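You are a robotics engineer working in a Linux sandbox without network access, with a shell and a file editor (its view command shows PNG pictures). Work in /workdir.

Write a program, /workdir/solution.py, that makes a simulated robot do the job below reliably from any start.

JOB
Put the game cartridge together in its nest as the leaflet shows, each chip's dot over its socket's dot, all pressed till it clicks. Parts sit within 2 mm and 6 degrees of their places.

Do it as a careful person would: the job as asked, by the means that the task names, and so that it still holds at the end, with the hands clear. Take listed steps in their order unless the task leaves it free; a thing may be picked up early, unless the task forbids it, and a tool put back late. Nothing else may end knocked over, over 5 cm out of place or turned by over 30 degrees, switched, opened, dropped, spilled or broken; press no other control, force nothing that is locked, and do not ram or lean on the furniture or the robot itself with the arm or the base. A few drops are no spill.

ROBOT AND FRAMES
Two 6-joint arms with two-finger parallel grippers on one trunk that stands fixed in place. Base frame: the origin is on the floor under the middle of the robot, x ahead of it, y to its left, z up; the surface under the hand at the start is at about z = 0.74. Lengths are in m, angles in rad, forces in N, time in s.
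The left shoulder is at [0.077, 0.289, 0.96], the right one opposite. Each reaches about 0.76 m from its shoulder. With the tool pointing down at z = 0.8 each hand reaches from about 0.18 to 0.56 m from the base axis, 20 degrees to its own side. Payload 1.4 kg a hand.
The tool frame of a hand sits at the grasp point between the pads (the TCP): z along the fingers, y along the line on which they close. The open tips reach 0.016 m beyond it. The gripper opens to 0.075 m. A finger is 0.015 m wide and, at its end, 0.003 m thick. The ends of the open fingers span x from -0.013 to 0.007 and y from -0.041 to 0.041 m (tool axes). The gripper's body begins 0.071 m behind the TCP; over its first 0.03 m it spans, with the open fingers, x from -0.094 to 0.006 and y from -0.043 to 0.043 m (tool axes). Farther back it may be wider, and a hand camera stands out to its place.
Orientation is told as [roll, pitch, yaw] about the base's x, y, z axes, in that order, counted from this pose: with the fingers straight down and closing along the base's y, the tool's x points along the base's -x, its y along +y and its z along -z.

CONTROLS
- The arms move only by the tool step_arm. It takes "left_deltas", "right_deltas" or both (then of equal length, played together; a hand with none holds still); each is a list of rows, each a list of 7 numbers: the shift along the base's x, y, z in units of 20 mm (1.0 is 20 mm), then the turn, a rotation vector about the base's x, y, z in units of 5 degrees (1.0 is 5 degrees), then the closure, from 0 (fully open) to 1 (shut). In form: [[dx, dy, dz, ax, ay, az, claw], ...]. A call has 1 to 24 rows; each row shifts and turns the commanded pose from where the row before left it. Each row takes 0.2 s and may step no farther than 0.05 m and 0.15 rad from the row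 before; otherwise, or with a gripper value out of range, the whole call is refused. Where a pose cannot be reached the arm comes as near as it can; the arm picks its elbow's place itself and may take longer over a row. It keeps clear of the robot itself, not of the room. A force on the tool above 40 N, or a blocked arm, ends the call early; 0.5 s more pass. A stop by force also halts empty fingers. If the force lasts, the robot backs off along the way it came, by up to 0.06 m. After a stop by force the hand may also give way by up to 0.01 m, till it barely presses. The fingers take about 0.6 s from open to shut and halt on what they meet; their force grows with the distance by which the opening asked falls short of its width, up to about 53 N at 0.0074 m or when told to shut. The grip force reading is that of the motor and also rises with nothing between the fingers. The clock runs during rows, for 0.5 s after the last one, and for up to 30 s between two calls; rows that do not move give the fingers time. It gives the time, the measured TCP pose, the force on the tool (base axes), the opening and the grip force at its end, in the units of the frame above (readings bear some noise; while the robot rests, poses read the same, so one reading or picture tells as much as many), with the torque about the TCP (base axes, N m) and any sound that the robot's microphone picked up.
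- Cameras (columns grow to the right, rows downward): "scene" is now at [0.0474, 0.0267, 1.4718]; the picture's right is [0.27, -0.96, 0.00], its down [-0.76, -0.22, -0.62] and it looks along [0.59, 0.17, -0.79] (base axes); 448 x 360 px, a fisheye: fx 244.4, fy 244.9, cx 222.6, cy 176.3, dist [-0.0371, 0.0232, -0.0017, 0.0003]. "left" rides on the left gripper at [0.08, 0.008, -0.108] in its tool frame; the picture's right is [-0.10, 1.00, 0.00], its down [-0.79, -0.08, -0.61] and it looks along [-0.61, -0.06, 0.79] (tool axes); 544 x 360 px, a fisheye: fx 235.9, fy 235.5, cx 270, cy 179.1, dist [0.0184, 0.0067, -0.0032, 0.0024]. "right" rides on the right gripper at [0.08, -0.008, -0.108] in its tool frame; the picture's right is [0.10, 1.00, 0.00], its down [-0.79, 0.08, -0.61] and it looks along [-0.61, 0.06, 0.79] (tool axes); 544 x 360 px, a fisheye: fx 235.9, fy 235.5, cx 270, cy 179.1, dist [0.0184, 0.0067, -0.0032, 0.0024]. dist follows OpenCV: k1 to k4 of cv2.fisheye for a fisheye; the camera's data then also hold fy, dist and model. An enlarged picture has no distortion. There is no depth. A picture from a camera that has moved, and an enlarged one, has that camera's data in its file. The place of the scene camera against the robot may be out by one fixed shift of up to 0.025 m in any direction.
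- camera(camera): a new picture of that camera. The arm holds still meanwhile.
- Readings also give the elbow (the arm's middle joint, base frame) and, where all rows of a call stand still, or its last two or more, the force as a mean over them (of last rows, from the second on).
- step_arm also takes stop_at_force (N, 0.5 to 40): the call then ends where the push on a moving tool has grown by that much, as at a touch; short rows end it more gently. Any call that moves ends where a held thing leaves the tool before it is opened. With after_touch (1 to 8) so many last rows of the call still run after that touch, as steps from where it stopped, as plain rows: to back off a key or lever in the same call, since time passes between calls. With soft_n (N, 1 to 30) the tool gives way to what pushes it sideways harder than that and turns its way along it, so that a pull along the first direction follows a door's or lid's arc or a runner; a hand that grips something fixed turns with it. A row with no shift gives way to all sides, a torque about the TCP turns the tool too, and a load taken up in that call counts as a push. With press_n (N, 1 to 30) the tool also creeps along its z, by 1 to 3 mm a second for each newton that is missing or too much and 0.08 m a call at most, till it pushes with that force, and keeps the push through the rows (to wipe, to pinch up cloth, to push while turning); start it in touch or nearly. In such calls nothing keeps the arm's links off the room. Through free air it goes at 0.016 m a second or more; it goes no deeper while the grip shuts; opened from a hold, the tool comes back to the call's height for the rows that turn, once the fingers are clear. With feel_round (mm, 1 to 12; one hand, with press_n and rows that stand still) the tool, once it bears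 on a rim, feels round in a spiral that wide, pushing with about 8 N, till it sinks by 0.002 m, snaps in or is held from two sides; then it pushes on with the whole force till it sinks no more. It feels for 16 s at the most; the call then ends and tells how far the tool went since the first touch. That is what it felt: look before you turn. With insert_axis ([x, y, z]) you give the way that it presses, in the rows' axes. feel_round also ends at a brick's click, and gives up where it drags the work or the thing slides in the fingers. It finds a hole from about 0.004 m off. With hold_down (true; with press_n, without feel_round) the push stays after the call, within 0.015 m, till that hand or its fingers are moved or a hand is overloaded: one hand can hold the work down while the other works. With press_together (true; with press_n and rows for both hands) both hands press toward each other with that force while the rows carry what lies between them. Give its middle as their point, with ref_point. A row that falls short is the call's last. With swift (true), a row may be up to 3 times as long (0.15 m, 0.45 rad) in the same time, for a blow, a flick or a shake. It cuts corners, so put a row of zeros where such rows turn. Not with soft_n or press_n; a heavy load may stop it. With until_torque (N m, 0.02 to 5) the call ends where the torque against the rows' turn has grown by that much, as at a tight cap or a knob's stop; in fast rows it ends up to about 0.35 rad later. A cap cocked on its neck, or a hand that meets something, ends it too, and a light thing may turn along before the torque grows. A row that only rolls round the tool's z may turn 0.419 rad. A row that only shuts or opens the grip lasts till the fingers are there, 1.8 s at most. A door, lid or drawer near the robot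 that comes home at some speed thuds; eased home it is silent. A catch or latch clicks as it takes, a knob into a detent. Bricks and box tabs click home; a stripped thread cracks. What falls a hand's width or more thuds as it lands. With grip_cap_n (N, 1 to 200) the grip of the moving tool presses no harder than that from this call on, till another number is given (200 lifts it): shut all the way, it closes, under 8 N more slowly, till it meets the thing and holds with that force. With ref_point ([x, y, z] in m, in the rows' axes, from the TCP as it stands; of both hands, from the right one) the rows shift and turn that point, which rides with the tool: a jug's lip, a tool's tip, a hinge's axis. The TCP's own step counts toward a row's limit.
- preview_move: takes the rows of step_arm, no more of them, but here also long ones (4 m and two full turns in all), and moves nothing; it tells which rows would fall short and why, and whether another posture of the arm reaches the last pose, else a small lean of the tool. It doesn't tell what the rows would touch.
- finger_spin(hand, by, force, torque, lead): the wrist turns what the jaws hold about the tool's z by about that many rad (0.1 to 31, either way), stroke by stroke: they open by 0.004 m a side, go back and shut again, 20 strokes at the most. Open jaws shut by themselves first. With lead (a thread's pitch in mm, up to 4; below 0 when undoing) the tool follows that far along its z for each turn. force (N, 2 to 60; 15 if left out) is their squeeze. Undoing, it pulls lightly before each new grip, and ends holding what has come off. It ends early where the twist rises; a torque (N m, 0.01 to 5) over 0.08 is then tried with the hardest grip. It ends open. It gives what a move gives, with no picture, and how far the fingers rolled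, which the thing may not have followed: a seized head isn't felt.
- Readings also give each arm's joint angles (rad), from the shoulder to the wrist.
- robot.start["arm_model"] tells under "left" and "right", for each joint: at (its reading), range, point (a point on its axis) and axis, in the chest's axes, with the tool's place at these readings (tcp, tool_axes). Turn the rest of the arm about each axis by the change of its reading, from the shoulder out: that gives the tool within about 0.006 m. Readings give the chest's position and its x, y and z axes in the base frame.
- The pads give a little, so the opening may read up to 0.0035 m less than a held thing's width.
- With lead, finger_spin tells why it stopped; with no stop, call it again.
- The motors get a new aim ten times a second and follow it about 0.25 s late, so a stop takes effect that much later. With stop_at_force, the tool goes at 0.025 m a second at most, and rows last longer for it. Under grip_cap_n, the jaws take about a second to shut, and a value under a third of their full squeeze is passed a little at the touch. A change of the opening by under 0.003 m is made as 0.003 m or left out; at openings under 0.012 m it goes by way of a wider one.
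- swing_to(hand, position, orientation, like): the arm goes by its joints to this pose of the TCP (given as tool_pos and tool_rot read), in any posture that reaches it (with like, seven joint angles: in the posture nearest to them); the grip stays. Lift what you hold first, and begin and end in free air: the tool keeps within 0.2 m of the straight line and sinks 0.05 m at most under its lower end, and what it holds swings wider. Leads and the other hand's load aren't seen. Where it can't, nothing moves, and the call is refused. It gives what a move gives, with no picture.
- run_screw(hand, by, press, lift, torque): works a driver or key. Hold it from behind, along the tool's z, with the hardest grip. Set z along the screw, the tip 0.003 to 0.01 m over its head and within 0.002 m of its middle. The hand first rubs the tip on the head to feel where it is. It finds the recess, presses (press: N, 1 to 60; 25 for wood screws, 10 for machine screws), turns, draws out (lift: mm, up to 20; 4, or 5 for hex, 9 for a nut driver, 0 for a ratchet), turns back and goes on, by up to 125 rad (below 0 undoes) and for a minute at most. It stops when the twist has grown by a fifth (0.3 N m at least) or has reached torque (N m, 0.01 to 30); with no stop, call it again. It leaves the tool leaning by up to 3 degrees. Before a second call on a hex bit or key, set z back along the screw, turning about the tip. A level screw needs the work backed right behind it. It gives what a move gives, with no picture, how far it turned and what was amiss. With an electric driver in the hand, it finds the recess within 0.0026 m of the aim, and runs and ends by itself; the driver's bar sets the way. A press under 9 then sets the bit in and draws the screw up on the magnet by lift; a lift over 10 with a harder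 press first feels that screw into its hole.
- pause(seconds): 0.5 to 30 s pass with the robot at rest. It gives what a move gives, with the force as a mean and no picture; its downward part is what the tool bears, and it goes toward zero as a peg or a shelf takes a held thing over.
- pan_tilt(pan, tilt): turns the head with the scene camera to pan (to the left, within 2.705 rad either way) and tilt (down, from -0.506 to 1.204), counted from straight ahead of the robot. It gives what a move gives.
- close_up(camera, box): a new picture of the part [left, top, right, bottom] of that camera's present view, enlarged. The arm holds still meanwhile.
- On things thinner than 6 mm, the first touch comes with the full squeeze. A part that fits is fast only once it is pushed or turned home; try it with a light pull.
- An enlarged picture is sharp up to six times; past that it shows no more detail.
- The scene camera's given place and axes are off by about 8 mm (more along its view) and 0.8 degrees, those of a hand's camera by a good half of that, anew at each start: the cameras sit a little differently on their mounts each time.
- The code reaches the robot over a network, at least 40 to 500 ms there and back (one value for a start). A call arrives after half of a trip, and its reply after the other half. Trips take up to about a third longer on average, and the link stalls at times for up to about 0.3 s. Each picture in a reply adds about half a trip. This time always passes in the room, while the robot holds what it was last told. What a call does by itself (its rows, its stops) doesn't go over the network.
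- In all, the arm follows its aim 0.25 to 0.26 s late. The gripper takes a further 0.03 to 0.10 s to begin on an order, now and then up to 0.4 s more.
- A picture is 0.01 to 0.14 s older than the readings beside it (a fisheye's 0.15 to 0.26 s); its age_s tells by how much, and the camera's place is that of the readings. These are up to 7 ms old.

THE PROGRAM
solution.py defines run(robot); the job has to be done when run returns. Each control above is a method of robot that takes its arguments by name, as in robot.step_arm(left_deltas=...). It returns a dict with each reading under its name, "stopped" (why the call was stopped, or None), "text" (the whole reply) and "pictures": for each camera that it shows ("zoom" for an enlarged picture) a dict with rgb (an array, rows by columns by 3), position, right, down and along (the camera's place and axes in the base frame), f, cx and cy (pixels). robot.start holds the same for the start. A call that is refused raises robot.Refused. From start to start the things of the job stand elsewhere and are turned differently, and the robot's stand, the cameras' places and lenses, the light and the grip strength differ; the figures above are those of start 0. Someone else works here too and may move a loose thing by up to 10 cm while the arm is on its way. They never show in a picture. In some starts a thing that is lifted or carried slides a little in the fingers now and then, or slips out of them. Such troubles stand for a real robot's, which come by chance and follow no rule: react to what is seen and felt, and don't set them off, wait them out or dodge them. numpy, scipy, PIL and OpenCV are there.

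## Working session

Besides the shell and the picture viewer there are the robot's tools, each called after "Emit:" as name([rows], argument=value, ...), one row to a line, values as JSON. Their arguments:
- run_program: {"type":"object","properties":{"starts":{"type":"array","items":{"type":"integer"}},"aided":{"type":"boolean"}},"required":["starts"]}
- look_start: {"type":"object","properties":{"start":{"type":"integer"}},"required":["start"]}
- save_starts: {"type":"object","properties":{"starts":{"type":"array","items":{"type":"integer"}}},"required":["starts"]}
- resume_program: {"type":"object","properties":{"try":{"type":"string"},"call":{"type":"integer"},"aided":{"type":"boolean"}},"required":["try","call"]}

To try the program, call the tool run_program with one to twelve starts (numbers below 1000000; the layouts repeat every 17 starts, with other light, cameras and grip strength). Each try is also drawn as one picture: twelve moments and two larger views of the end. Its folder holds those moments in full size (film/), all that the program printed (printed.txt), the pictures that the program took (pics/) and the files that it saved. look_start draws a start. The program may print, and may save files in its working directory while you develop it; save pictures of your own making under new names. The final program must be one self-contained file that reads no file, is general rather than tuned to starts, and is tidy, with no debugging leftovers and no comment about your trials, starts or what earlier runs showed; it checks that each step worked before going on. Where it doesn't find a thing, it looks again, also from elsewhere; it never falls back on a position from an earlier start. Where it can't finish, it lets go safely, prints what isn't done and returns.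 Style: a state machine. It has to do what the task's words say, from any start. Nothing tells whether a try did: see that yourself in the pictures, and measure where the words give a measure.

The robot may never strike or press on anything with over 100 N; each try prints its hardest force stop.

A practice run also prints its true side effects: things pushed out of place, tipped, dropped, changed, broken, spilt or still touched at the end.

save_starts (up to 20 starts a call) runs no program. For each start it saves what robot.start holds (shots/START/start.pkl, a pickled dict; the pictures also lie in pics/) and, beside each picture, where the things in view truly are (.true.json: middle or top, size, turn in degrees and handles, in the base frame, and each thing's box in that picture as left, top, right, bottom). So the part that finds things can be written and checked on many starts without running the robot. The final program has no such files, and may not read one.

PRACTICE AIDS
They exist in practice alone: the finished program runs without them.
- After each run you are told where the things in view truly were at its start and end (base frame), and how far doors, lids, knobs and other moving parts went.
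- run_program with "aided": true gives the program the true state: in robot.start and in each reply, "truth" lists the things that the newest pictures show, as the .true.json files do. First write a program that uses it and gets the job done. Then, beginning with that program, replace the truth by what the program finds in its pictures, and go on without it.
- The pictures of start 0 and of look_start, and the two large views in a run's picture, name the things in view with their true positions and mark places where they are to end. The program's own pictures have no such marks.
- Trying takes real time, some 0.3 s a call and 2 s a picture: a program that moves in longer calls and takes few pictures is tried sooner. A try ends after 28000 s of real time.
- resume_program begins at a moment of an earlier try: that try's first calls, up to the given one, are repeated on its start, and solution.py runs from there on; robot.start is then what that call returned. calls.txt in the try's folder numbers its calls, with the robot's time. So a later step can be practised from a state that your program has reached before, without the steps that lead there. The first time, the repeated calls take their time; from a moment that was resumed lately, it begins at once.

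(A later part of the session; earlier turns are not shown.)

```bash
cd /workdir && cat src/h_job.py src/c_vision.py
```

```text
# ---------------------------------------------------------------- the job

SETBACKS_PER_PART = 14
LANDINGS = (0, 0), (0, 0), (0.7, 0), (-0.7, 0), (0, 0)


class Job:
    """The state machine: each state does one step, checks it and returns the next state."""

    def __init__(self, robot):
        self.robot = robot
        self.bench = Bench(robot)
        self.planner = Planner(self.bench)
        self.hands = Hands(self.bench, self.planner)
        self.part = None
        self.grip = self.place = self.to_seat = None
        self.setbacks = self.presses = self.rechecks = 0
        self.looked_from, self.candidates = [], []

    def run(self):
        state = self.survey
        while state:
            note("STATE", state.__name__, self.part and self.part.name)
            try:
                state = state()
            except (Trouble, self.robot.Refused, np.linalg.LinAlgError) as trouble:
                state = self.recover(trouble, state)

    def survey(self):
        """Finds the tray, and the front shell, which may lie anywhere on it."""
        for arm in self.bench.arms:
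            self.hands.park(arm)
        if not any(self.bench.find_tray(pan) for pan in (0.0, 0.3, -0.3)):
            raise Trouble("the tray is not in sight")
        shell = self.bench.parts[-1]
        for place in self.bench.search_tray(shell)[:1]:
            shell.pose, shell.likely_at = place, place[:3, 3]
        return self.calibrate

    def calibrate(self):
        """Each hand measures its camera's mount and looks at the nest."""
        for arm in self.bench.arms[::-1]:
            yaws = []
            while arm.camera is None or not self.bench.look(arm, WIDE_BOX).registered:
                if len(yaws) == 3:
                    raise Trouble(f"the {arm.side} hand's camera can't be matched to the tray")
                frame = self.planner.viewpoint((0, 0, 10), 90, [arm], yaws)[1]
                yaws.append(yaw_of(frame))
                self.hands.travel(arm, frame, FULL_OPENING)
                self.bench.calibrate(arm)
        return self.next_part

    def next_part(self):
        """Takes the next part of the leaflet. If one has popped out again, all are pressed once more."""
        parts = self.bench.parts
        fitted = [part for part in parts if part.clicked]
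        if self.bench.snaps - self.bench.pops < len(fitted) and all(part.seated for part in fitted):
            self.rechecks += 1
            for part in parts[-1:] if parts[-1].clicked else fitted:
                part.seated = False
        self.part = next((part for part in parts if not part.seated), None)
        self.setbacks = self.presses = 0
        self.looked_from, self.candidates, self.planner.failed_poses = [], [], []
        return self.locate if self.part and self.rechecks < 3 else self.withdraw

    def locate(self):
        """Looks closely where the part is likely to be."""
        part, bench = self.part, self.bench
        if part.likely_at is None:
            return self.search
        part.measured = False
        arm, frame = self.planner.viewpoint(part.likely_at, 70, self.hands.arms, self.looked_from)
        self.looked_from.append(yaw_of(frame))
        self.hands.travel(arm, frame, FULL_OPENING)
        view = self.hands.sight(arm, WIDE_BOX)
        if not part.is_large:
            view = bench.look(arm)
        bench.mask_others(view, part)
        for reach in 12, 55:
            place = bench.find_near(view, part, part.likely_at, reach)
            if place is not None:
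                part.pose, part.likely_at = place, place[:3, 3]
                self.looked_from, self.candidates = [], []
                near_seat = np.hypot(*gap(place, bench.seat_of(part))[:2]) < 5
                if near_seat and self.presses < 2 and bench.lies_in_seat(view, part):
                    return self.press
                return self.plan
        if len(self.looked_from) % 2 == 0:
            part.likely_at = None
        raise Trouble("it is not where it was expected")

    def search(self):
        """Looks over the whole tray with the head's camera."""
        self.part.pose = None
        if not self.candidates:
            if self.hands.active:
                self.hands.park(self.hands.active)
            self.candidates = self.bench.search_tray(self.part)[:2]
        if not self.candidates:
            raise Trouble("it is nowhere on the tray")
        self.part.likely_at, self.looked_from = self.candidates.pop(0)[:3, 3], []
        return self.locate

    def plan(self):
        """Chooses the arm and the grip, and whether the part must be put down on its way."""
        part = self.part
        seat = raised(self.bench.seat_of(part), part.catch)
        self.grip, turned, self.place, self.to_seat = self.planner.route(part, seat, grip_on(part))
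        if self.to_seat:
            self.place = raised(self.place, -part.catch)
        note("route", self.grip.arm.side, self.grip.width, yaw_of(turned @ self.grip.tips), np.degrees(np.arcsin(-self.grip.tips[2, 0])), self.to_seat, self.place[:3, 3], yaw_of(self.place @ self.grip.tips))
        if part.hand:
            return self.carry
        part.pose, part.measured = turned, True
        return self.pick

    def pick(self):
        self.hands.pick(self.part, self.grip)
        return self.carry

    def carry(self):
        part = self.part
        self.hands.travel(part.hand, raised(self.place, 25) @ inverse(part.in_hand))
        self.hands.watch(part)
        return self.insert if self.to_seat else self.set_down

    def set_down(self):
        """Puts the part down, so that it can be taken with another grip."""
        self.hands.set_down(self.part, self.place)
        self.hands.release(self.part)
        return self.locate

    def insert(self):
        part, hands = self.part, self.hands
        hands.go(part.hand, raised(self.place, part.rim + 12) @ inverse(part.in_hand), 60)
        for attempt, aside in enumerate(LANDINGS):
            if attempt:
                hands.go(part.hand, raised(part.hand.tips, 12), 40)
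            if hands.let_down(part, self.place, aside):
                break
        hands.release(part)
        self.presses = 0
        return self.inspect

    def inspect(self):
        """Measures how the part lies in its seat. All but the board must have clicked."""
        part, bench = self.part, self.bench
        part.measured = False
        view = self.hands.sight(self.hands.active)
        bench.follow_cartridge(view)
        if not bench.lies_in_seat(view, part):
            raise Trouble("it is not in its seat")
        seat = bench.seat_of(part)
        if part.clicked:
            part.pose = seat
        elif part is bench.parts[0] and part.pose[2, 3] < seat[2, 3] + 1:
            part.pose = level(*part.pose[:2, 3], seat[2, 3], yaw_of(part.pose))
        elif self.presses < 2:
            ray = view.camera[:3, 3] - part.top
            steep, low = ray[2] > np.hypot(*ray[:2]), part.pose[2, 3] < seat[2, 3] + part.catch + 0.5
            return self.press if steep and low else self.look_again
        else:
            raise Trouble("it does not go home")
        part.measured = part.seated = True
        return self.next_part

    def look_again(self):
        """A part on its seat's rim can look as if it were inside, but not from two sides."""
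        hands = self.hands
        arm, frame = self.planner.viewpoint(self.part.top, 35, hands.arms, [yaw_of(hands.active.tips)])
        hands.travel(arm, frame, FULL_OPENING)
        if not self.bench.lies_in_seat(hands.sight(arm), self.part):
            raise Trouble("it is not in its seat")
        return self.press

    def press(self):
        self.presses += 1
        self.hands.press(self.part, self.bench.seat_of(self.part))
        return self.inspect

    def recover(self, trouble, failed_state):
        """Decides how to go on after a step has failed."""
        note("TROUBLE", trouble)
        part = self.part
        self.setbacks += 1
        self.planner.failed_poses.append((self.hands.active, self.hands.goal))
        if part and part.hand and not self.hands.holds(part):
            part.likely_at = part.hand.tips[:3, 3] * (1, 1, 0)
            part.hand = part.pose = None
        if self.setbacks <= SETBACKS_PER_PART:
            if part and part.hand:
                return self.put_away if failed_state in (self.plan, self.put_away) else self.plan
            return self.locate if part else self.survey
        if self.setbacks == SETBACKS_PER_PART + 1:
            print(f"Giving up on {'the ' + part.name if part else 'the job'}: {trouble}.")
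            return self.put_away if part and part.hand else self.withdraw
        return self.withdraw if self.setbacks == SETBACKS_PER_PART + 2 else self.report

    def put_away(self):
        """Lays down a part that can't be fitted as it is held, with the hand as it was when it took it."""
        part, grip = self.part, self.hands.grasp.grip
        part.in_hand = inverse(grip.tips)
        place = self.planner.resting_place(part, grip)
        self.hands.travel(part.hand, raised(place, 25) @ grip.tips)
        self.hands.set_down(part, place)
        self.hands.release(part)
        return self.locate if self.setbacks <= SETBACKS_PER_PART else self.withdraw

    def withdraw(self):
        if self.part and self.part.hand:
            self.hands.release(self.part)
        if self.hands.active:
            self.hands.park(self.hands.active)
        return self.report

    def report(self):
        missing = [part.name for part in self.bench.parts if not part.seated]
        print("Not in place: " + ", ".join(missing) + "." if missing else "The cartridge is together.")


def run(robot):
    Job(robot).run()
# ---------------------------------------------------------------- fitting shapes to pictures

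def camera_pose(picture):
    left, _, right = np.linalg.svd(np.c_[picture["right"], picture["down"], picture["along"]])
    return pose(1000 * np.array(picture["position"]), left @ right)


def slopes(image, blur):
    smooth = cv2.GaussianBlur(image.astype(np.float32), (0, 0), blur)
    return cv2.Sobel(smooth, -1, 1, 0) / 8, cv2.Sobel(smooth, -1, 0, 1) / 8


def sample(image, pixels, method=cv2.INTER_LINEAR):
    return cv2.remap(image, pixels.astype(np.float32), None, method, borderMode=cv2.BORDER_REPLICATE)


class Fit:
    """The motion that lays a shape on a picture, and how well it then agrees with it."""

    def __init__(self, motion, information=np.zeros((6, 6)), matched=0, seen=0, support=0.0):
        self.motion, self.information, self.matched, self.seen = motion, information, matched, seen
        self.support = support  # like matched, but a faint edge counts for less
        self.quality = matched / max(seen, 20)


class View:
    """An enlarged picture, with the pose of its camera."""

    DIRECTIONS = 16

    def __init__(self, picture, camera):
        self.rgb, self.camera = picture["rgb"], camera
        self.focal, self.middle = picture["f"], np.array([picture["cx"], picture["cy"]])
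        self.registered = False
        self.covered = np.zeros(self.rgb.shape[:2], np.uint8)
        self.slopes = {blur: slopes(self.rgb, blur) for blur in (1.0, 1.6)}

    def project(self, points):
        local = (points - self.camera[:3, 3]) @ self.camera[:3, :3]
        return local[..., :2] / np.maximum(local[..., 2:], 1) * self.focal + self.middle

    def cover(self, corners, margin=3):
        """Leaves out the part of the picture that a convex body hides."""
        hull = cv2.convexHull(np.round(self.project(corners)).astype(np.int32))
        cv2.fillConvexPoly(self.covered, hull, 1)
        cv2.polylines(self.covered, [hull], True, 1, 2 * margin)

    def clear(self, pixels):
        size = np.array(self.rgb.shape[1::-1])
        held = np.clip(pixels, 0, size - 1).astype(int)
        inside = ((pixels > 4) & (pixels < size - 5)).all(-1)
        return inside & (self.covered[held[..., 1], held[..., 0]] == 0)

    def hidden(self, points, solids, inset=0.1):
        """Which of the points lie behind one of the solids, (shape, pose) pairs, by at least the inset."""
        hidden = np.zeros(len(points), bool)
        for solid, place in solids:
            starts = carry(inverse(place), points)[:, None]
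            rays = carry(inverse(place), self.camera[:3, 3]) - starts + 1e-9
            low, high = (solid.boxes[:, 0] + inset - starts) / rays, (solid.boxes[:, 1] - inset - starts) / rays
            enter, leave = np.minimum(low, high).max(2), np.maximum(low, high).min(2)
            hidden |= (leave > np.maximum(enter, 0) + 1e-3).any(1)
        return hidden

    def unhidden(self, shape, frame, solids):
        """The edges of a shape that none of the solids hides."""
        return Shape().include(shape, frame, ~self.hidden(carry(frame, shape.points), solids))

    def find_edges(self, points, tangents, shades, reach):
        """For each point, the picture's edge nearest to it, sought across its direction."""
        pixels = self.project(points)
        along = self.project(points + 0.1 * tangents) - pixels
        normals = np.c_[along[:, 1], -along[:, 0]] / (np.linalg.norm(along, axis=1)[:, None] + 1e-9)
        offsets = np.arange(-reach - 1, reach + 1.01, 0.5)
        grid = pixels[:, None] + offsets[:, None] * normals[:, None]
        dx, dy = (sample(s, grid, cv2.INTER_CUBIC) for s in self.slopes[1.0 if reach < 6 else 1.6])
        nx, ny = normals[:, None, :1], normals[:, None, 1:]
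        across, askew = dx * nx + dy * ny, dx * ny - dy * nx
        strength = np.sqrt((across ** 2).mean(2))
        before, here, after = strength[:, :-2], strength[:, 1:-1], strength[:, 2:]
        fitting = (across.sum(2) * shades[:, None] >= 0) & (strength > 1.5 * np.sqrt((askew ** 2).mean(2)))
        peaks = (here >= before) & (here > after) & (here > 1.2) & fitting[:, 1:-1]
        merit = peaks * np.sqrt(here) * np.exp(-0.5 * (offsets[1:-1] / (0.6 * reach)) ** 2)
        best = np.arange(len(points)), merit.argmax(1)
        bend = before[best] - 2 * here[best] + after[best] - 1e-9
        offset = offsets[1:-1][best[1]] + np.clip(0.25 * (before[best] - after[best]) / bend, -0.5, 0.5)
        found = pixels + offset[:, None] * normals
        seen = self.clear(pixels)
        weights = here[best] / (here[best] + 4) * (merit[best] > 0) * seen * self.clear(found)
        return found, normals, weights, seen

    def fit(self, edges, centre, doubt, guess=np.eye(4), reaches=(7, 5, 4, 3, 2, 2)):
        """Moves the edges about the centre, within the doubt (a covariance), onto the picture's."""
        if len(edges.points) < 10:
            return Fit(guess)
        prior, motion, axes = np.linalg.inv(doubt), guess, self.camera[:3, :3]
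        for reach in reaches:
            found, normals, weights, seen = self.find_edges(
                carry(motion, edges.points), edges.tangents @ motion[:3, :3].T, edges.shades, reach)
            for _ in range(3):
                points, pivot = carry(motion, edges.points), carry(motion, centre)
                local = (points - self.camera[:3, 3]) @ axes
                depth = np.maximum(local[:, 2:], 1)
                errors = ((self.project(points) - found) * normals).sum(1)
                push = np.c_[normals, -(normals * local[:, :2] / depth).sum(1)] * self.focal / depth @ axes.T
                jacobian = np.c_[push, np.cross(points - pivot, push)]
                trust = weights / (1 + (errors / (0.3 * reach)) ** 2)
                information = jacobian.T @ (jacobian * trust[:, None])
                moved = np.r_[pivot - centre, rotation_vector(motion[:3, :3])]
                step = np.linalg.solve(information + prior, -jacobian.T @ (trust * errors) - prior @ moved)
                motion = twist(step, pivot) @ motion
        return Fit(motion, information, int(((np.abs(errors) < 1) & (weights > 0)).sum()), int(seen.sum()),
                   (weights / (1 + (errors / 2) ** 2)).sum())

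    def edge_maps(self, corner, cells, cell):
        """Seen from above on the corner's level: the strength of edges, by direction and shade."""
        rows, columns = np.mgrid[0:cells[0], 0:cells[1]]
        pixels = self.project(corner + cell * np.dstack([rows, columns, 0 * rows]))
        footprint = cell * self.focal / np.linalg.norm(corner - self.camera[:3, 3])
        dy, dx = slopes(sample(cv2.GaussianBlur(self.rgb, (0, 0), 0.35 * footprint), pixels), 0.8)
        total = (dx ** 2 + dy ** 2).mean(2) + 1
        clear, widen, maps = self.clear(pixels), np.ones((3, 3), np.uint8), {}
        half = self.DIRECTIONS // 2
        for k in range(half):
            across = dx * np.float32(np.cos(k * np.pi / half)) + dy * np.float32(np.sin(k * np.pi / half))
            power = (across ** 2).mean(2)
            strength = np.sqrt(power) / (np.sqrt(power) + 4) * (power / total) ** 3
            rising = across.sum(2) > 0
            for keys, keep in ((((k, 0), (k + half, 0)), 1), (((k, 1), (k + half, -1)), rising),
                               (((k, -1), (k + half, 1)), ~rising)):
                layer = (strength * keep).astype(np.float32)
                layer = 0.5 * (layer + cv2.dilate(layer, widen))
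                layer = (layer - 0.7 * cv2.blur(layer, (11, 11))) * clear
                maps.update(dict.fromkeys(keys, layer))
        return maps

    def search(self, edges, guesses, reach, cell, count=3):
        """The best few of the guesses (motions of the edges), each also shifted level by up to reach."""
        if len(edges.points) < 10:
            return []
        chosen = np.linspace(0, len(edges.points) - 1, min(len(edges.points), 160)).astype(int)
        eye, plane = self.camera[:3, 3], np.median(edges.points[:, 2])

        def flatten(points):
            return (eye + (points - eye) * (plane - eye[2]) / (points[..., 2:] - eye[2]))[..., :2]

        points = np.array([carry(guess, edges.points[chosen]) for guess in guesses])
        tangents = np.array([edges.tangents[chosen] @ guess[:3, :3].T for guess in guesses])
        flat = flatten(points)
        along = flatten(points + 0.1 * tangents) - flat
        bins = np.round(np.arctan2(along[..., 0], -along[..., 1]) * self.DIRECTIONS / (2 * np.pi))
        bins = bins.astype(int) % self.DIRECTIONS
        steps = np.ceil(np.ones(2) * reach / cell).astype(int)
        origin = flat.min((0, 1))
        starts = np.round((flat - origin) / cell).astype(int)
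        size = 2 * steps + 1
        maps = self.edge_maps(np.r_[origin - steps * cell, plane], starts.max((0, 1)) + size, cell)
        ranked = []
        for guess, corners, directions, places in zip(guesses, starts, bins, points):
            score = np.zeros(size, np.float32)
            for (i, j), direction, shade in zip(corners, directions, edges.shades[chosen]):
                score += maps[direction, shade][i:i + size[0], j:j + size[1]]
            for _ in range(2):
                peak = np.array(np.unravel_index(score.argmax(), size))
                shift = np.r_[(peak - steps) * cell, 0]
                ranked.append((score.max(), pose(shift) @ guess, places + shift))
                cv2.circle(score, (int(peak[1]), int(peak[0])), 4, -1e3, -1)
        best = []
        for _, motion, places in sorted(ranked, key=lambda entry: -entry[0]):
            if all(np.linalg.norm(places - other, axis=1).mean() > 3 * cell for _, other in best):
                best.append((motion, places))
                if len(best) == count:
                    break
        return [motion for motion, _ in best]
```

```bash
cd /workdir && cat src/e_bench.py
```

```text
# ---------------------------------------------------------------- what stands where

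NEAR_BOX, WIDE_BOX = [180, 55, 360, 235], [130, 0, 410, 280]
UNSURE = 6.0 ** 2


def steps_within(limit, step):
    count = min(3, round(limit / step))
    return step * np.arange(-count, count + 1)


def thinned(heights, step):
    kept = []
    for height in heights:
        if not kept or height > kept[-1] + step:
            kept.append(height)
    return kept


class Trouble(Exception):
    """A step did not work."""


class Part:
    """A part of the cartridge, and what is known of its place.

    On its way down it meets its seat's rim at the height `rim` above the seat; once inside, it is
    let go at the height `catch`, and then pressed home. It looks the same at so many `turns`.
    The pads reach `depth` (a value and its tolerance) below its top. A part that would jump off
    its seat as the fingers open is `pressed_in_hand`.
    """

    def __init__(self, name, shape, size, holder, seat, rim, catch, depth, turns=1, grip_offsets=(0,),
                 pressed_in_hand=False):
        self.name, self.shape, self.size = name, shape, np.array(size)
        self.seat, self.rim, self.catch, self.turns = seat, rim, catch, turns
        (self.grip_depth, self.grip_play), self.grip_offsets = depth, grip_offsets
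        self.pressed_in_hand = pressed_in_hand
        self.likely_at = holder
        self.pose = self.doubt = None
        self.measured = False
        self.hand = self.in_hand = self.taken_from = None
        self.clicked = self.seated = False

    @property
    def top(self):
        return carry(self.pose, (0, 0, self.size[2]))

    @property
    def radius(self):
        return np.hypot(*self.size[:2]) / 2

    @property
    def is_large(self):
        return self.radius > 40

    @property
    def is_round(self):
        return self.turns > 4


def make_parts():
    """The parts in the leaflet's order. Seats are on the board, but for its own and the shell's."""
    return [
        Part("board", board_shape(), (51, 90, 1.6), BOARD_FOAM, level(0, 0, 11.5), 5.0, 3.5, (2.7, 0.55)),
        Part("game chip", chip_shape(13.86, 40.4, 16, 7.89, 17.92, 31.77), (15.8, 40.4, CHIP_HEIGHT),
             PADS[0], level(13.5, 8, 2.6), 3.4, 1.5, (4.3, 0.7)),
        Part("save chip", chip_shape(13.86, 30.3, 12, 7.89, 12.83, 21.63), (15.8, 30.3, CHIP_HEIGHT),
             PADS[1], level(-13.5, 13, 2.6), 3.4, 1.5, (4.3, 0.7)),
        Part("lock chip", chip_shape(6.5, 20.1, 8, 4.11, 7.75), (8.2, 20.1, CHIP_HEIGHT),
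             PADS[2], level(-13, -11.5, 2.6, 90), 3.4, 1.5, (4.3, 0.7)),
        Part("coin cell", cell_shape(), (19.6, 19.6, 3.1), CELL_POST, level(13, -28, 2.8), 3.6, 2.4, (3.4, 0.55),
             turns=12),
        Part("tin shield", shield_shape(), (18.1, 20.05, 5.1), SHIELD_BLOCK, level(-14, -30.5, 1.6), 2.8, 1.4,
             (4.4, 0.7), turns=2, grip_offsets=(0, 2), pressed_in_hand=True),
        Part("front shell", front_shape(), (58, 100, 12), None, level(0, 0, 13.8), 3.8, 2.2, (7.5, 1.2),
             grip_offsets=(0, -18, 18)),
    ]


class Bench:
    """The tray and its parts, and the looking that keeps their places up to date."""

    def __init__(self, robot):
        self.robot, self.tray, self.parts = robot, tray_shape(), make_parts()
        self.back_shape, self.back_pose = back_shape(), np.eye(4)
        self.arms = [Arm(robot, side) for side in ("left", "right")]
        self.head = None

    @property
    def snaps(self):
        return sum(arm.snaps for arm in self.arms)

    @property
    def pops(self):
        return sum(arm.pops for arm in self.arms)

    def seat_of(self, part):
        """The part's place in the cartridge; of several like turns, the one nearest to how it lies."""
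        board, shell = self.parts[0], self.parts[-1]
        seat = (self.back_pose if part in (board, shell) else board.pose) @ part.seat
        return max((seat @ level(0, 0, 0, 360 * k / part.turns) for k in range(part.turns)),
                   key=lambda turned: turned[:3, 0] @ part.pose[:3, 0])

    def solids(self, without=None):
        placed = [part for part in self.parts if part.pose is not None and part is not without]
        return [(self.tray, np.eye(4)), (self.back_shape, self.back_pose)] + [(part.shape, part.pose) for part in placed]

    def edges_of(self, view, shape, frame):
        edges = view.unhidden(shape, frame, self.solids())
        return Shape().include(edges, chosen=view.clear(view.project(edges.points)))

    def landmarks(self, view, without=None):
        solids = self.solids(without)
        edges = view.unhidden(mat_shape(view.camera[:3, 3]).include(self.tray), np.eye(4), solids)
        edges.include(view.unhidden(self.back_shape, self.back_pose, solids))
        for part in self.parts:
            if part.measured and part is not without:
                edges.include(view.unhidden(part.shape, part.pose, solids))
        return edges

    def enlarge(self, camera, box):
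        return self.robot.close_up(camera=camera, box=box)["pictures"]["zoom"]

    # The head's camera

    def head_view(self, point, half_width):
        """An enlarged picture around a point on the tray."""
        lens = self.robot.start["pictures"]["scene"]
        ray = carry(inverse(self.head), point)
        off_axis = np.hypot(ray[0], ray[1]) + 1e-9
        middle = np.array([lens["cx"], lens["cy"]]) + lens["f"] * np.arctan2(off_axis, ray[2]) * ray[:2] / off_axis
        half = lens["f"] * half_width / np.linalg.norm(ray)
        middle = np.clip(middle, half, np.array(lens["rgb"].shape[1::-1]) - half)
        return View(self.enlarge("scene", np.r_[middle - half, middle + half].round().astype(int).tolist()), self.head)

    def find_tray(self, pan):
        self.robot.pan_tilt(pan=pan, tilt=1.08)
        picture = self.enlarge("scene", [114, 70, 334, 290])
        given = camera_pose(picture)
        ahead = given[:3, 3] + given[:3, 2] * (MAT_HEIGHT - given[2, 3]) / given[2, 2]
        view = View(picture, inverse(pose(ahead)) @ given)
        edges = view.unhidden(back_shape().include(self.tray), np.eye(4), self.solids())
        guesses = view.search(edges, [level(0, 0, 0, yaw) for yaw in range(-44, 45, 2)], 260, 2.5)
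        fits = [view.fit(edges, np.zeros(3), spread((400, 400, 20), (1, 1, 40)), guess) for guess in guesses]
        self.head = inverse(max(fits, key=lambda fit: fit.matched).motion) @ view.camera
        view = self.head_view((-25, -45, 0), 135)
        self.register(view, np.zeros(3), spread(15, 1.5))
        self.head = view.camera
        seen = given @ inverse(self.head)
        for arm in self.arms:
            arm.base = inverse(level(seen[0, 3], seen[1, 3], MAT_HEIGHT, yaw_of(seen)))
        return view.registered

    def search_tray(self, part):
        """Poses on and around the tray at which the head's camera sees something like the part, best first."""
        if part.is_large:
            middles, reach, cell = itertools.product([-30], (-185, 185), [0]), np.array([210, 200]), 2.0
        else:
            middles, reach, cell = itertools.product((-135, 30), range(-280, 281, 140), [0]), np.array([90, 80]), 0.9
        found = []
        for middle in middles:
            view = self.head_view(middle, reach.max() + 20)
            view.cover(np.array([(LEAFLET_FOOT + LEAFLET_LEAN * z, y, z) for y in (-220, 220) for z in (10, 270)]))
            self.mask_others(view, part)
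            found += self.seek(view, part, middle, reach, cell)
        return [place for place, fit in sorted(found, key=lambda entry: -entry[1].support) if fit.quality > 0.4]

    def mask_others(self, view, part):
        """Leaves the small parts out of the search for another part."""
        corners = np.array(list(itertools.product((-0.5, 0.5), (-0.5, 0.5), (0, 1))))
        for other in self.parts[1:-1]:
            if other is not part:
                view.cover(carry(pose(other.likely_at) if other.pose is None else other.pose, corners * other.size), 1)

    # The hands' cameras

    def register(self, view, centre, doubt):
        """Corrects the view's camera so that the known things lie where it shows them."""
        edges = self.landmarks(view)
        pixels, size = view.project(edges.points), view.rgb.shape[0]
        edges = Shape().include(edges, chosen=(np.abs(pixels - size / 2) < 0.6 * size).all(1))
        inside = Shape().include(edges, chosen=view.clear(view.project(edges.points)))
        fit, rich = view.fit(edges, centre, doubt), len(inside.points) > 80
        for slack, good_enough in (0, 0.7 if np.trace(doubt) < 4 else 2), (4, 0.6 * rich), (12, 0.55 * rich):
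            if fit.quality < good_enough:
                wider = doubt + spread(slack, slack / 4)
                reach, rise, yaw = np.sqrt([wider[0, 0] + wider[1, 1], wider[2, 2], wider[5, 5]])
                guesses = [twist(np.array([0, 0, z, 0, 0, a]), centre)
                           for z in steps_within(2 * rise, 5) for a in steps_within(2 * yaw, 0.03)]
                for guess in view.search(inside, guesses, 6 + 3 * reach, 1.0 if reach < 10 else 1.5):
                    other = view.fit(edges, centre, wider, guess, (14, 10, 7, 5, 4, 3, 2, 2))
                    fit = other if other.matched > fit.matched else fit
        view.registered = fit.quality > (0.45 if rich or np.trace(doubt) < UNSURE else 0.9)
        if view.registered:
            view.camera = inverse(fit.motion) @ view.camera
        return fit

    def calibrate(self, arm):
        """Finds where the hand's camera sits, from the fingers in its picture."""
        picture, upright = self.enlarge(arm.side, NEAR_BOX), pose(axes=DOWN)
        view = View(picture, upright @ inverse(arm.chain.forward(arm.angles)[0]) @ camera_pose(picture))
        edges = Shape().include(fingers_shape(arm.opening), upright)
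        guesses = view.search(edges, [pose((0, 0, z)) for z in range(-16, 17, 4)], 22, 0.7)
        fit = max((view.fit(edges, np.zeros(3), spread(8, 0.5), guess) for guess in guesses),
                  key=lambda fit: fit.matched)
        note("mount", fit.quality)
        if fit.quality > 0.6:
            arm.camera = upright @ inverse(fit.motion) @ view.camera

    def look(self, arm, box=NEAR_BOX):
        """A picture from the hand, which corrects the hand's place if it shows known things."""
        doubt = arm.expect()
        if box is NEAR_BOX and np.trace(doubt) > UNSURE:
            self.look(arm, WIDE_BOX)
            doubt = arm.expect()
        tips = arm.tips
        view = View(self.enlarge(arm.side, box), tips @ arm.camera)
        for side, heights in itertools.product((-1, 1), ((-0.3, 27), (27, 85))):
            view.cover(carry(tips, finger_corners(side, arm.opening, heights)))
        view.cover(carry(tips, list(itertools.product((7, -90), (-65, 65), (-80, -100)))))
        self.carry_along(arm)
        fit = self.register(view, tips[:3, 3], doubt)
        if view.registered:
            arm.correct(view.camera @ inverse(arm.camera), fit.information)
            self.carry_along(arm)
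        return view

    def carry_along(self, arm):
        for part in self.parts:
            if part.hand is arm:
                part.pose = arm.tips @ part.in_hand

    def refit(self, view, part):
        """Corrects a part's pose within its doubt. Tells how well it then matches the picture."""
        edges = self.edges_of(view, part.shape, part.pose)
        depths = steps_within(1.5 * np.sqrt(part.doubt[2, 2]), 1.5)
        fits = [view.fit(edges, part.top, part.doubt, pose(depth * part.doubt[:3, 2] / part.doubt[2, 2]))
                for depth in depths]
        fit = max(fits, key=lambda fit: fit.support)
        if fit.quality > 0.4:
            part.pose = fit.motion @ part.pose
        return fit.quality

    def follow_cartridge(self, view):
        """The back shell has some play in the nest, and takes the fitted parts with it."""
        fitted = [part for part in self.parts if part.seated]
        edges = self.edges_of(view, self.back_shape, self.back_pose)
        for part in fitted:
            edges.include(self.edges_of(view, part.shape, part.pose))
        middle, play = self.parts[0].seat[:3, 3], spread((0.5, 0.5, 0.01), (0.01, 0.01, 0.4))
        cartridge = view.fit(edges, middle, play)
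        nest = view.fit(self.edges_of(view, self.tray, np.eye(4)), middle, play)
        if min(nest.matched, cartridge.matched) > 80:
            shift = inverse(nest.motion) @ cartridge.motion
            view.camera = inverse(nest.motion) @ view.camera
            self.back_pose = shift @ self.back_pose
            for part in fitted:
                part.pose = shift @ part.pose
        note("back", nest.matched, cartridge.matched, gap(self.back_pose, np.eye(4))[[0, 1, 5]] * U[[0, 1, 5]])

    def may_lie_at(self, view, part, place):
        """The part can't lie under known things, nor where the picture shows the edges that it would hide."""
        top = carry(place, (0, 0, part.size[2]))
        if max(self.levels_near(top, 0.1, part)) > top[2]:
            return False
        edges = self.landmarks(view, part)
        under = view.hidden(edges.points, [(part.shape, place)], np.array([1.5, 1.5, 0.1]))
        if not under.any():
            return True
        _, _, weights, seen = view.find_edges(edges.points[under], edges.tangents[under], edges.shades[under], 2)
        note("through", seen.sum(), weights[seen].mean() if seen.any() else 0)
        return seen.sum() < 16 or weights[seen].mean() < 0.58

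    def lies_in_seat(self, view, part):
        """Whether the part lies inside its seat's rim. If so, its pose is corrected."""
        seat, before = self.seat_of(part), part.pose
        play = 0.1 if part.clicked else 0.3
        fits = []
        for height in 0, part.catch, part.rim:
            part.pose = raised(seat, height)
            edges = self.edges_of(view, part.shape, part.pose)
            fits.append((view.fit(edges, part.top, spread((play, play, 1.5), (1, 1, 1))), part.pose))
        best, start = max(fits, key=lambda entry: entry[0].quality)
        turns = [twist(np.r_[0, 0, 0, 0, 0, yaw * DEG], part.top) for yaw in range(-15, 16, 5)]
        for guess in [] if part.clicked else view.search(edges, turns, 9, 0.6):
            other = view.fit(edges, part.top, spread((5, 5, 1), (3, 3, 8)), guess)
            if other.quality > best.quality + 0.15:
                best, start = other, part.pose
        offset = gap(best.motion @ start, seat)
        note("rest", best.quality, offset * U, part.clicked)
        inside = (best.quality > 0.45 and np.hypot(*offset[:2]) < (1.3 if part.clicked else 0.9) and offset[2] < part.rim
                  and np.hypot(*offset[3:5]) < 7 * DEG and (abs(offset[5]) < 5 * DEG or part.is_round)
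                  and (part.clicked or self.may_lie_at(view, part, best.motion @ start)))
        part.pose = best.motion @ start if inside else before
        return inside

    def levels_near(self, point, reach, without):
        """The heights of what a part could lie on near this point."""
        inside = np.minimum(point[:2] - MAT_LOW, MAT_HIGH - point[:2]).min()
        heights = {height for height, near in ((0, inside > -reach), (TABLE, inside < reach)) if near}
        for shape, place in self.solids(without):
            local = carry(inverse(place), point)[:2]
            near = (np.maximum(shape.boxes[:, 0, :2] - local, local - shape.boxes[:, 1, :2]) < reach).all(1)
            heights |= set(np.round(place[2, 3] + shape.boxes[near, 1, 2], 1))
        return sorted(height for height in heights if height < 30)

    def find_near(self, view, part, point, reach):
        """The part's pose near a point, if it is there. On a holder, a poorer match will do."""
        point = np.array(point, float)
        found = []
        for height in thinned(self.levels_near(point, reach, part), 2.5):
            found += self.seek(view, part, np.r_[point[:2], height], reach, 1.0 if part.is_large else 0.6)
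        found.sort(key=lambda entry: -entry[1].support)
        if not found:
            return None
        part.doubt = spread((0.6, 0.6, 0.15), (0.05, 0.05, 0.7))
        for (place, fit), holder in itertools.product(found, PADS + (BOARD_FOAM, CELL_POST, SHIELD_BLOCK)):
            if (np.linalg.norm(place[:3, 3] - holder) < 5 and fit.support > 0.75 * found[0][1].support
                    and fit.quality > 0.5):
                place, quality = self.lay_on(view, part, place, holder[2])
                note("seek", reach, quality, "holder")
                return place if quality > 0.6 else None
        place = found[0][0]
        heights = self.levels_near(place[:3, 3], part.radius, part)
        place, quality = max((self.lay_on(view, part, place, height) for height in heights), key=lambda entry: entry[1])
        if len(heights) > 1:
            loose = [self.settle(view, part, start, spread((3, 3, 2), (6, 6, 5)), (12, 9, 7, 5, 4, 3, 2, 2))
                     for start, _ in found[:4]]
            tilted, gain = max(loose, key=lambda entry: entry[1])
            note("tilted", quality, gain, tilt_of(tilted), tilted[:3, 3])
            if gain > quality + (0.12 if quality > 0.85 else 0):
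                # A leaning part may be anywhere on its line of sight.
                place, quality, ray = tilted, gain, tilted[:3, 3] - view.camera[:3, 3]
                part.doubt += spread(0, (4, 4, 2))
                part.doubt[:3, :3] += np.outer(ray, ray) * (3 / ray[2]) ** 2
        note("seek", reach, quality, np.r_[place[:3, 3], yaw_of(place), tilt_of(place)])
        return place if quality > 0.72 else None

    def lay_on(self, view, part, place, height):
        """The pose and match of the part if it lies level at this height, on the same line of sight."""
        top, eye = carry(place, (0, 0, part.size[2])), view.camera[:3, 3]
        top = eye + (top - eye) * (height + part.size[2] - eye[2]) / (top[2] - eye[2])
        return self.settle(view, part, level(*top[:2], height, yaw_of(place)), spread((2, 2, 0.05), (0.05, 0.05, 3)))

    def settle(self, view, part, place, doubt, reaches=(5, 4, 3, 2, 2)):
        edges = view.unhidden(part.shape, place, [(part.shape, place)])
        fit = view.fit(edges, carry(place, (0, 0, part.size[2])), doubt, reaches=reaches)
        place = fit.motion @ place
        return place, self.may_lie_at(view, part, place) * fit.matched / max(fit.seen, 0.6 * len(edges.points))

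    def seek(self, view, part, point, reach, cell):
        """Poses of a level part near a point, turned any way, with their fits."""
        frame = pose(point)
        edges = Shape().include(part.shape, frame)
        step = min(6, np.degrees(2.5 * cell / (part.size[1] / 2)))
        guesses = [frame @ level(0, 0, 0, yaw) @ inverse(frame) for yaw in np.arange(0, 360 / part.turns, step)]
        found = []
        for guess in view.search(edges, guesses, reach, cell, 4):
            place = guess @ frame
            fit = view.fit(view.unhidden(part.shape, place, [(part.shape, place)]), place[:3, 3],
                           spread((3, 3, 0.3), (0.3, 0.3, 5)), reaches=(5, 4, 3, 2, 2))
            if self.may_lie_at(view, part, fit.motion @ place):
                found.append((fit.motion @ place, fit))
        return found
```

```bash
cd /workdir && cat src/a_geometry.py src/b_shapes.py; cat rpl.py dev.py
```

```text
"""Puts the game cartridge together in its nest.

Lengths are in mm and angles in rad unless a name says otherwise. Poses are 4 x 4
matrices in the tray's frame: its origin is on the mat under the middle of the nest,
x points to the leaflet and z up. A hand's pose is that of the middle of its fingertips.
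"""
import itertools

import cv2
import numpy as np

# ---------------------------------------------------------------- rigid geometry

DEG = np.pi / 180
DOWN = np.diag([-1.0, 1.0, -1.0])


def rotation(vector):
    return cv2.Rodrigues(np.array(vector, float))[0]


def rotation_vector(matrix):
    axis = np.array([matrix[2, 1] - matrix[1, 2], matrix[0, 2] - matrix[2, 0],
                     matrix[1, 0] - matrix[0, 1]]) / 2
    sine, cosine = np.linalg.norm(axis), (np.trace(matrix) - 1) / 2
    if cosine < -0.99:
        return cv2.Rodrigues(np.ascontiguousarray(matrix))[0].ravel()
    return axis if sine < 1e-9 else axis * np.arctan2(sine, cosine) / sine


def pose(point=(0, 0, 0), axes=np.eye(3)):
    result = np.eye(4)
    result[:3, :3], result[:3, 3] = axes, point
    return result


def level(x, y, z, yaw_deg=0.0):
    return pose((x, y, z), rotation((0, 0, yaw_deg * DEG)))


def hand_pose(point, yaw_deg, pitch_deg):
    """Fingers down; a positive pitch leans their tips away from the hand's camera."""
    return level(*point, yaw_deg) @ pose(axes=rotation((0, -pitch_deg * DEG, 0)) @ DOWN)


def inverse(frame):
    return pose(-frame[:3, :3].T @ frame[:3, 3], frame[:3, :3].T)


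def carry(frame, points):
    return np.asarray(points) @ frame[:3, :3].T + frame[:3, 3]


def raised(frame, height):
    return pose((0, 0, height)) @ frame


def twist(step, centre):
    """The motion that shifts by step[:3] and turns by step[3:] about the centre."""
    axes = rotation(step[3:])
    return pose(centre - axes @ centre + step[:3], axes)


def gap(goal, frame):
    """The shift and turn that take a frame to its goal."""
    return np.r_[goal[:3, 3] - frame[:3, 3], rotation_vector(goal[:3, :3] @ frame[:3, :3].T)]


def yaw_of(frame):
    return np.arctan2(-frame[0, 1], frame[1, 1]) / DEG


def tilt_of(frame):
    return np.arccos(np.clip(frame[2, 2], -1, 1)) / DEG


def spread(shift, turn_deg, axes=np.eye(3)):
    """The covariance of a pose, from its standard deviations along the given axes."""
    both = np.kron(np.eye(2), axes)
    deviations = np.r_[np.ones(3) * shift, np.ones(3) * turn_deg * DEG]
    return both @ np.diag(deviations ** 2) @ both.T


# ---------------------------------------------------------------- what the things look like

class Shape:
    """Points on a thing's visible edges, and boxes that fill its body.

    An edge's shade is 1 where its left side (the inside of an outline) is the brighter
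    one, -1 where it is the darker one and 0 where the light decides.
    """

    def __init__(self, spacing=1.5):
        self.spacing = spacing
        self.points, self.tangents = np.zeros((0, 3)), np.zeros((0, 3))
        self.shades, self.boxes = np.zeros(0), np.zeros((0, 2, 3))

    def add(self, points, tangents, shade):
        self.points = np.vstack([self.points, points])
        self.tangents = np.vstack([self.tangents, np.broadcast_to(tangents, points.shape)])
        self.shades = np.r_[self.shades, np.broadcast_to(shade, len(points))]

    def line(self, start, end, shade=0, margin=0.7):
        span = np.subtract(end, start, dtype=float)
        length = np.linalg.norm(span)
        count = max(1, round((length - 2 * margin) / self.spacing))
        along = margin + (length - 2 * margin) * (np.arange(count) + 0.5) / count
        self.add(start + np.outer(along, span / length), span / length, shade)

    def path(self, corners, z, shade=0, margin=0.7):
        for start, end in zip(corners, corners[1:]):
            self.line((*start, z), (*end, z), shade, margin)

    def rectangle(self, x, y, width, length, z, shade=0, margin=0.7):
        signs = (1, -1), (1, 1), (-1, 1), (-1, -1), (1, -1)
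        self.path([(x + a * width / 2, y + b * length / 2) for a, b in signs], z, shade, margin)

    def circle(self, x, y, radius, z, shade=0, least=14):
        count = max(least, round(2 * np.pi * radius / self.spacing))
        angle = np.arange(count) * 2 * np.pi / count
        cos, sin, zero = np.cos(angle), np.sin(angle), np.zeros(count)
        self.add(np.c_[x + radius * cos, y + radius * sin, z + zero], np.c_[-sin, cos, zero], shade)

    def box(self, x, y, width, length, bottom, top):
        corners = [(x - width / 2, y - length / 2, bottom), (x + width / 2, y + length / 2, top)]
        self.boxes = np.concatenate([self.boxes, [corners]])

    def include(self, other, frame=np.eye(4), chosen=slice(None)):
        self.add(carry(frame, other.points[chosen]), other.tangents[chosen] @ frame[:3, :3].T,
                 other.shades[chosen])
        return self


PEGS = (18, 34), (0, -40)


def back_shape():
    shape = Shape(2.0)
    shape.path([(-29, 50), (-29, -50), (29, -50), (29, 50)], 13.8)
    shape.path([(-26.5, 50), (-26.5, -47.5), (26.5, -47.5), (26.5, 50)], 13.8, -1)
    shape.line((26, 50, 8.1), (-26, 50, 8.1), -1)
    shape.box(0, -48.75, 58, 2.5, 5.75, 13.8)
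    for side in -1, 1:
        shape.box(side * 27.75, 0, 2.5, 100, 5.75, 13.8)
    for y, left, right in (34, -26, 13), (-3, -26, 26), (-40, -26, -5), (-40, 5, 26):
        shape.line((left, y - 1.57, 11.5), (right, y - 1.57, 11.5), 1)
        shape.line((right, y + 1.57, 11.5), (left, y + 1.57, 11.5), 1)
    for x, y in PEGS:
        shape.circle(x, y, 4.56, 11.5, 1)
        shape.box(x, y, 3.5, 3.5, 11.5, 16.5)
    return shape


def nest_shape():
    shape = Shape(2.0)
    shape.rectangle(0, 0, 85.7, 127.65, 5.75, 1, 5)
    shape.box(0, 0, 85, 127, 0, 5.75)
    top = [(31.5, 52.5), (31.5, 37.9), (36.07, 37.9), (36.07, 57.1), (16.9, 57.1), (16.9, 52.5), (31.5, 52.5)]
    for a, b in itertools.product((-1, 1), repeat=2):
        shape.path([(a * x, b * y) for x, y in top], 18.05, margin=0.5)
        shape.path([(a * 29.06, b * 37.9), (a * 29.06, b * 50.2), (a * 16.9, b * 50.2)], 15.8)
        shape.box(a * 33.78, b * 47.5, 4.57, 19.2, 5.75, 18.05)
        shape.box(a * 26.48, b * 54.8, 19.17, 4.6, 5.75, 18.05)
    return shape


PADS = (50, -125, 10.2), (-20, -125, 10.2), (-90, -125, 10.2)
BOARD_FOAM, CELL_POST, SHIELD_BLOCK = (35, 140, 12), (15, -190, 9), (-55, -190, 8)
MAT_HEIGHT, TABLE = 748.0, -8.0
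MAT_LOW, MAT_HIGH = np.array([-185, -240]), np.array([115, 240])
LEAFLET_FOOT, LEAFLET_LEAN = 120, 0.5


def tray_shape():
    """All that is fixed on the tray: the nest, the parts' holders and the job ticket."""
    shape = nest_shape()
    for x, y, top in PADS:
        shape.rectangle(x, y, 29.86, 51.93, 10, 0, 2)
        shape.rectangle(x, y, 29.86, 51.93, 0.2, -1, 2)
        shape.box(x, y, 29.7, 51.8, 0, top)
    for (x, y, top), size in (BOARD_FOAM, (30, 70)), (CELL_POST, (9, 9)), (SHIELD_BLOCK, (12, 26)):
        shape.box(x, y, *size, 0, top)
    shape.box(110, 190, 12, 80, 0, 46)
    return shape


def mat_shape(eye):
    """The mat's free edges. From outside, the tray's dark side shows beyond them."""
    shape = Shape(4.0)
    (near, right), (far, left) = MAT_LOW + 0.8, MAT_HIGH - 0.8
    for start, end, outside in (((far, left), (near, left), eye[1] > left), ((near, left), (near, right), eye[0] < near),
                                ((near, right), (far, right), eye[1] < right)):
        shape.path([start, end], 0, int(outside), 10)
    return shape


def board_shape():
    shape = Shape(2.0)
    shape.rectangle(0, 0, 50.6, 89.7, 1.6, 0, 2.5)
    shape.box(0, 0, 50.6, 89.7, 0, 1.6)
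    shape.line((-23.5, 38.57, 1.6), (23.5, 38.57, 1.6), 1)
    for x, y in PEGS:
        shape.circle(x, y, 3.81, 1.6)
        shape.circle(x, y, 2.76, 1.6, -1)
    for x, y, width, length in (13.5, 8, 20.09, 42.68), (-13.5, 13, 20.09, 32.54), (-13, -11.5, 22.36, 12.45):
        shape.rectangle(x, y, width, length, 6.07, 0, 2)
        shape.box(x, y, width, length, 1.6, 6.07)
    for side in -1, 1:
        shape.rectangle(13.5 + side * 7.62, 8, 1.64, 39.78, 6.07, -1, 0.6)
        shape.rectangle(-13.5 + side * 7.62, 13, 1.64, 29.6, 6.07, -1, 0.6)
        shape.rectangle(-13, -11.5 + side * 3.81, 19.46, 1.64, 6.07, -1, 0.6)
    for x, y in (13.5, 26.73), (-13.5, 26.65), (-21.56, -11.5):
        shape.circle(x, y, 1.88, 6.14, 1)
    shape.circle(13, -28, 11.62, 2.77)
    shape.rectangle(13, -28, 3.19, 12.18, 2.82, 1, 0.5)
    for a, b in itertools.product((-1, 1), repeat=2):
        shape.box(13 + a * 9, -28 + b * 9, 3.6, 3.6, 1.6, 6.1)
    shape.rectangle(-14, -30.5, 15.08, 17.07, 3.76, 0, 1.2)
    shape.box(-14, -30.5, 15.08, 17.07, 1.6, 3.76)
    shape.rectangle(-14, -30.5, 9.09, 9.09, 5.05, -1)
    shape.box(-14, -30.5, 9.09, 9.09, 1.6, 5.05)
    return shape


CHIP_HEIGHT = 7.3


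def chip_shape(width, length, pins, pin_reach, dot, label_length=None):
    """A chip standing on its pins, with its dot toward +y."""
    shape = Shape(1.2)
    shape.rectangle(0, 0, width, length, CHIP_HEIGHT)
    shape.box(0, 0, width, length, 3.5, CHIP_HEIGHT)
    shape.circle(0, dot, 1.88, CHIP_HEIGHT, 1, least=48)
    if label_length:
        shape.rectangle(0, -2.5, 11.13, label_length, CHIP_HEIGHT, 1)
    shoulder = CHIP_HEIGHT - 1.8
    for side, y in itertools.product((-1, 1), (np.arange(pins) - (pins - 1) / 2) * 2.54):
        shape.add(np.array([[side * pin_reach, y, shoulder]]), (0, side, 0), 1)
        for end in -1, 1:
            shape.add(np.array([[side * (pin_reach - 0.4), y + end * 0.775, shoulder]]), (-end, 0, 0), 1)
    return shape


def cell_shape():
    shape = Shape(0.8)
    shape.circle(0, 0, 9.7, 3.1)
    shape.box(0, 0, 18, 8, 0, 3.1)
    shape.box(0, 0, 8, 18, 0, 3.1)
    shape.box(0, 0, 13.6, 13.6, 0, 3.1)
    return shape


def shield_shape():
    shape = Shape(0.8)
    shape.rectangle(0, 0, 18.1, 20.05, 5.1, 0, 1.2)
    shape.box(0, 0, 18.1, 20.05, 0, 5.1)
    return shape


def front_shape():
    shape = Shape(2.0)
    shape.rectangle(0, 0, 58, 100, 12, 0, 2)
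    shape.box(0, 0, 58, 100, 0, 12)
    shape.rectangle(0, 7.9, 46.08, 66.2, 12)
    shape.circle(14.55, -13.35, 4.05, 12, 1)
    shape.path([(0, -25.2), (-5.5, -13.3), (9.3, 1.25), (-7.3, 17.2), (3.8, 27.8), (-9.1, 41)], 12, 1)
    return shape


FINGER_FRONT = 6.4
PAD_HALF_WIDTH, PAD_REACH = 7.2, 2.0


def finger_section(height):
    """A finger's back edge, inner face and outer face at this height above its tip."""
    return -6.44 - 0.842 * height, 0.03 * height - 0.16, max(2.8 + 0.173 * height, 0.412 * height - 3.62)


def finger_corners(side, opening, heights):
    corners = []
    for height in heights:
        back, inner, outer = finger_section(height)
        corners += [(x, side * (opening / 2 + y), -height)
                    for x, y in ((FINGER_FRONT, inner), (FINGER_FRONT, outer), (back, inner), (back, inner + 2.8))]
    return np.array(corners)


def fingers_shape(opening):
    """The outline of both fingers as their own camera sees it."""
    shape = Shape(0.7)
    for side in -1, 1:
        for low, high in (2, 26), (31, 50):
            shape.line(*finger_corners(side, opening, (low, high))[[1, 5]], side, 0)
        shape.line(*finger_corners(side, opening, (2, 35))[[2, 6]], -side, 0)
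        inner, end = side * (opening / 2 - 0.16), side * (opening / 2 + 1.9)
        shape.line((4.4, inner, -0.1), (-2.1, inner, -0.1), -side, 0)
        shape.add(np.array([(6.2, end + y, -0.1) for y in np.linspace(-0.3, 0.3, 6)]), (0, 1, 0), 1)
    return shape


"replay helper: load(RUN, sol) -> module S, play(upto)"
import sys,pickle,glob,cv2,numpy as np,importlib.util,io,contextlib
cv2.setNumThreads(1)
class End(BaseException):pass
def load(run,sol):
    rec=pickle.load(open(f'runs/{run}/rec.pkl','rb'))
    spec=importlib.util.spec_from_file_location('sol',sol);S=importlib.util.module_from_spec(spec);spec.loader.exec_module(S)
    FILES=sorted(glob.glob(f'runs/{run}/pics/*_zoom.png'),key=lambda f:int(f.split('/')[-1].split('_')[0]))
    def play(upto=9999):
        class Rep:
            start=rec['start'];Refused=RuntimeError;k=0
            def __getattr__(s,m):
                def call(**kw):
                    if s.k>=len(rec['log']) or s.k>upto: raise End
                    mm,_,r=rec['log'][s.k];s.k+=1
                    if mm!=m: print('diverged',run,s.k,file=sys.stderr);raise End
                    r=dict(r);r['pictures']={c:{**p,'rgb':cv2.imread(FILES.pop(0))[...,::-1].copy()} for c,p in r['pictures'].items()}
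                    return r
                return call
        S.STATE['draw']=S.STATE['draw'] or (lambda *a:0)
        try:
            with contextlib.redirect_stdout(io.StringIO()): S.Job(S.Recorder(Rep())).run()
        except End:pass
    return S,play
import pickle, time
np.set_printoptions(precision=2,suppress=True,linewidth=220)
VIEWS=[];STATE=dict(n=0,t=0,draw=None)
U=np.array([1,1,1,57.3,57.3,57.3]);LOG=[]
def note(*a):
    LOG.append(' '.join([f"[{STATE['n']} {STATE['t']:.0f}s]"]+[str(round(float(x),2) if isinstance(x,(float,np.floating)) else x) for x in a]))
    if STATE['draw']: print(LOG[-1][:300])
    if not STATE['draw']: open('log.txt','a').write(LOG[-1]+'\n')
class Recorder:
    def __init__(s,robot): s._r=robot;s.start=robot.start;s.Refused=robot.Refused;s.log=[]
    def __getattr__(s,m):
        def call(**k):
            r=getattr(s._r,m)(**k);STATE['n']+=1;STATE['t']=r.get('time_s',STATE['t'])
            s.log.append((m,k,{**r,'pictures':{c:{a:b for a,b in p.items() if a!='rgb'} for c,p in r.get('pictures',{}).items()}}))
            if r.get('stopped'): note('STOPPED',r['stopped'])
            if m=='step_arm':
                for l in r['text'].splitlines():
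                    if 'out of reach' in l or not l.startswith(('stop','time_s','left','right','chest','head ')): note('TEXT',l[:400])
            return r
        return call
    def save(s):
        if not STATE['draw']: pickle.dump(dict(start=s.start,log=s.log),open('rec.pkl','wb'))
_reg=Bench.register
def _register(self,view,centre,doubt):
    c0=view.camera.copy();fit=_reg(self,view,centre,doubt)
    m=np.r_[carry(inverse(fit.motion),centre)-centre,-rotation_vector(fit.motion[:3,:3])/DEG]
    note('  reg q',fit.quality,fit.seen,m,'sd',np.sqrt(np.diag(doubt))[:3].round(1));STATE['view']=view
    if STATE['draw']: STATE['draw'](self,view)
    return fit
Bench.register=_register
_refit=Bench.refit
def _refit2(self,view,*a,**k):
    q=_refit(self,view,*a,**k)
    if STATE['draw']: STATE['draw'](self,view)
    return q
Bench.refit=_refit2
_seat=Bench.lies_in_seat
def _seat2(self,view,*a):
    q=_seat(self,view,*a)
    if STATE['draw']: STATE['draw'](self,view)
    return q
Bench.lies_in_seat=_seat2
_near=Bench.find_near
def _near2(self,view,part,*a):
    f=_near(self,view,part,*a)
    note('found',f is not None and np.r_[f[:3,3],yaw_of(f),tilt_of(f)])
    if STATE['draw'] and f is not None:
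        o=part.pose;part.pose=f;STATE['draw'](self,view);part.pose=o
    return f
Bench.find_near=_near2
_watch=Hands.watch
def _watch2(self,*a,**k):
    v=_watch(self,*a,**k)
    if STATE['draw']: STATE['draw'](self.bench,v)
    return v
Hands.watch=_watch2
def run(robot):
    rec=Recorder(robot)
    try: Job(rec).run()
    finally: rec.save()
```

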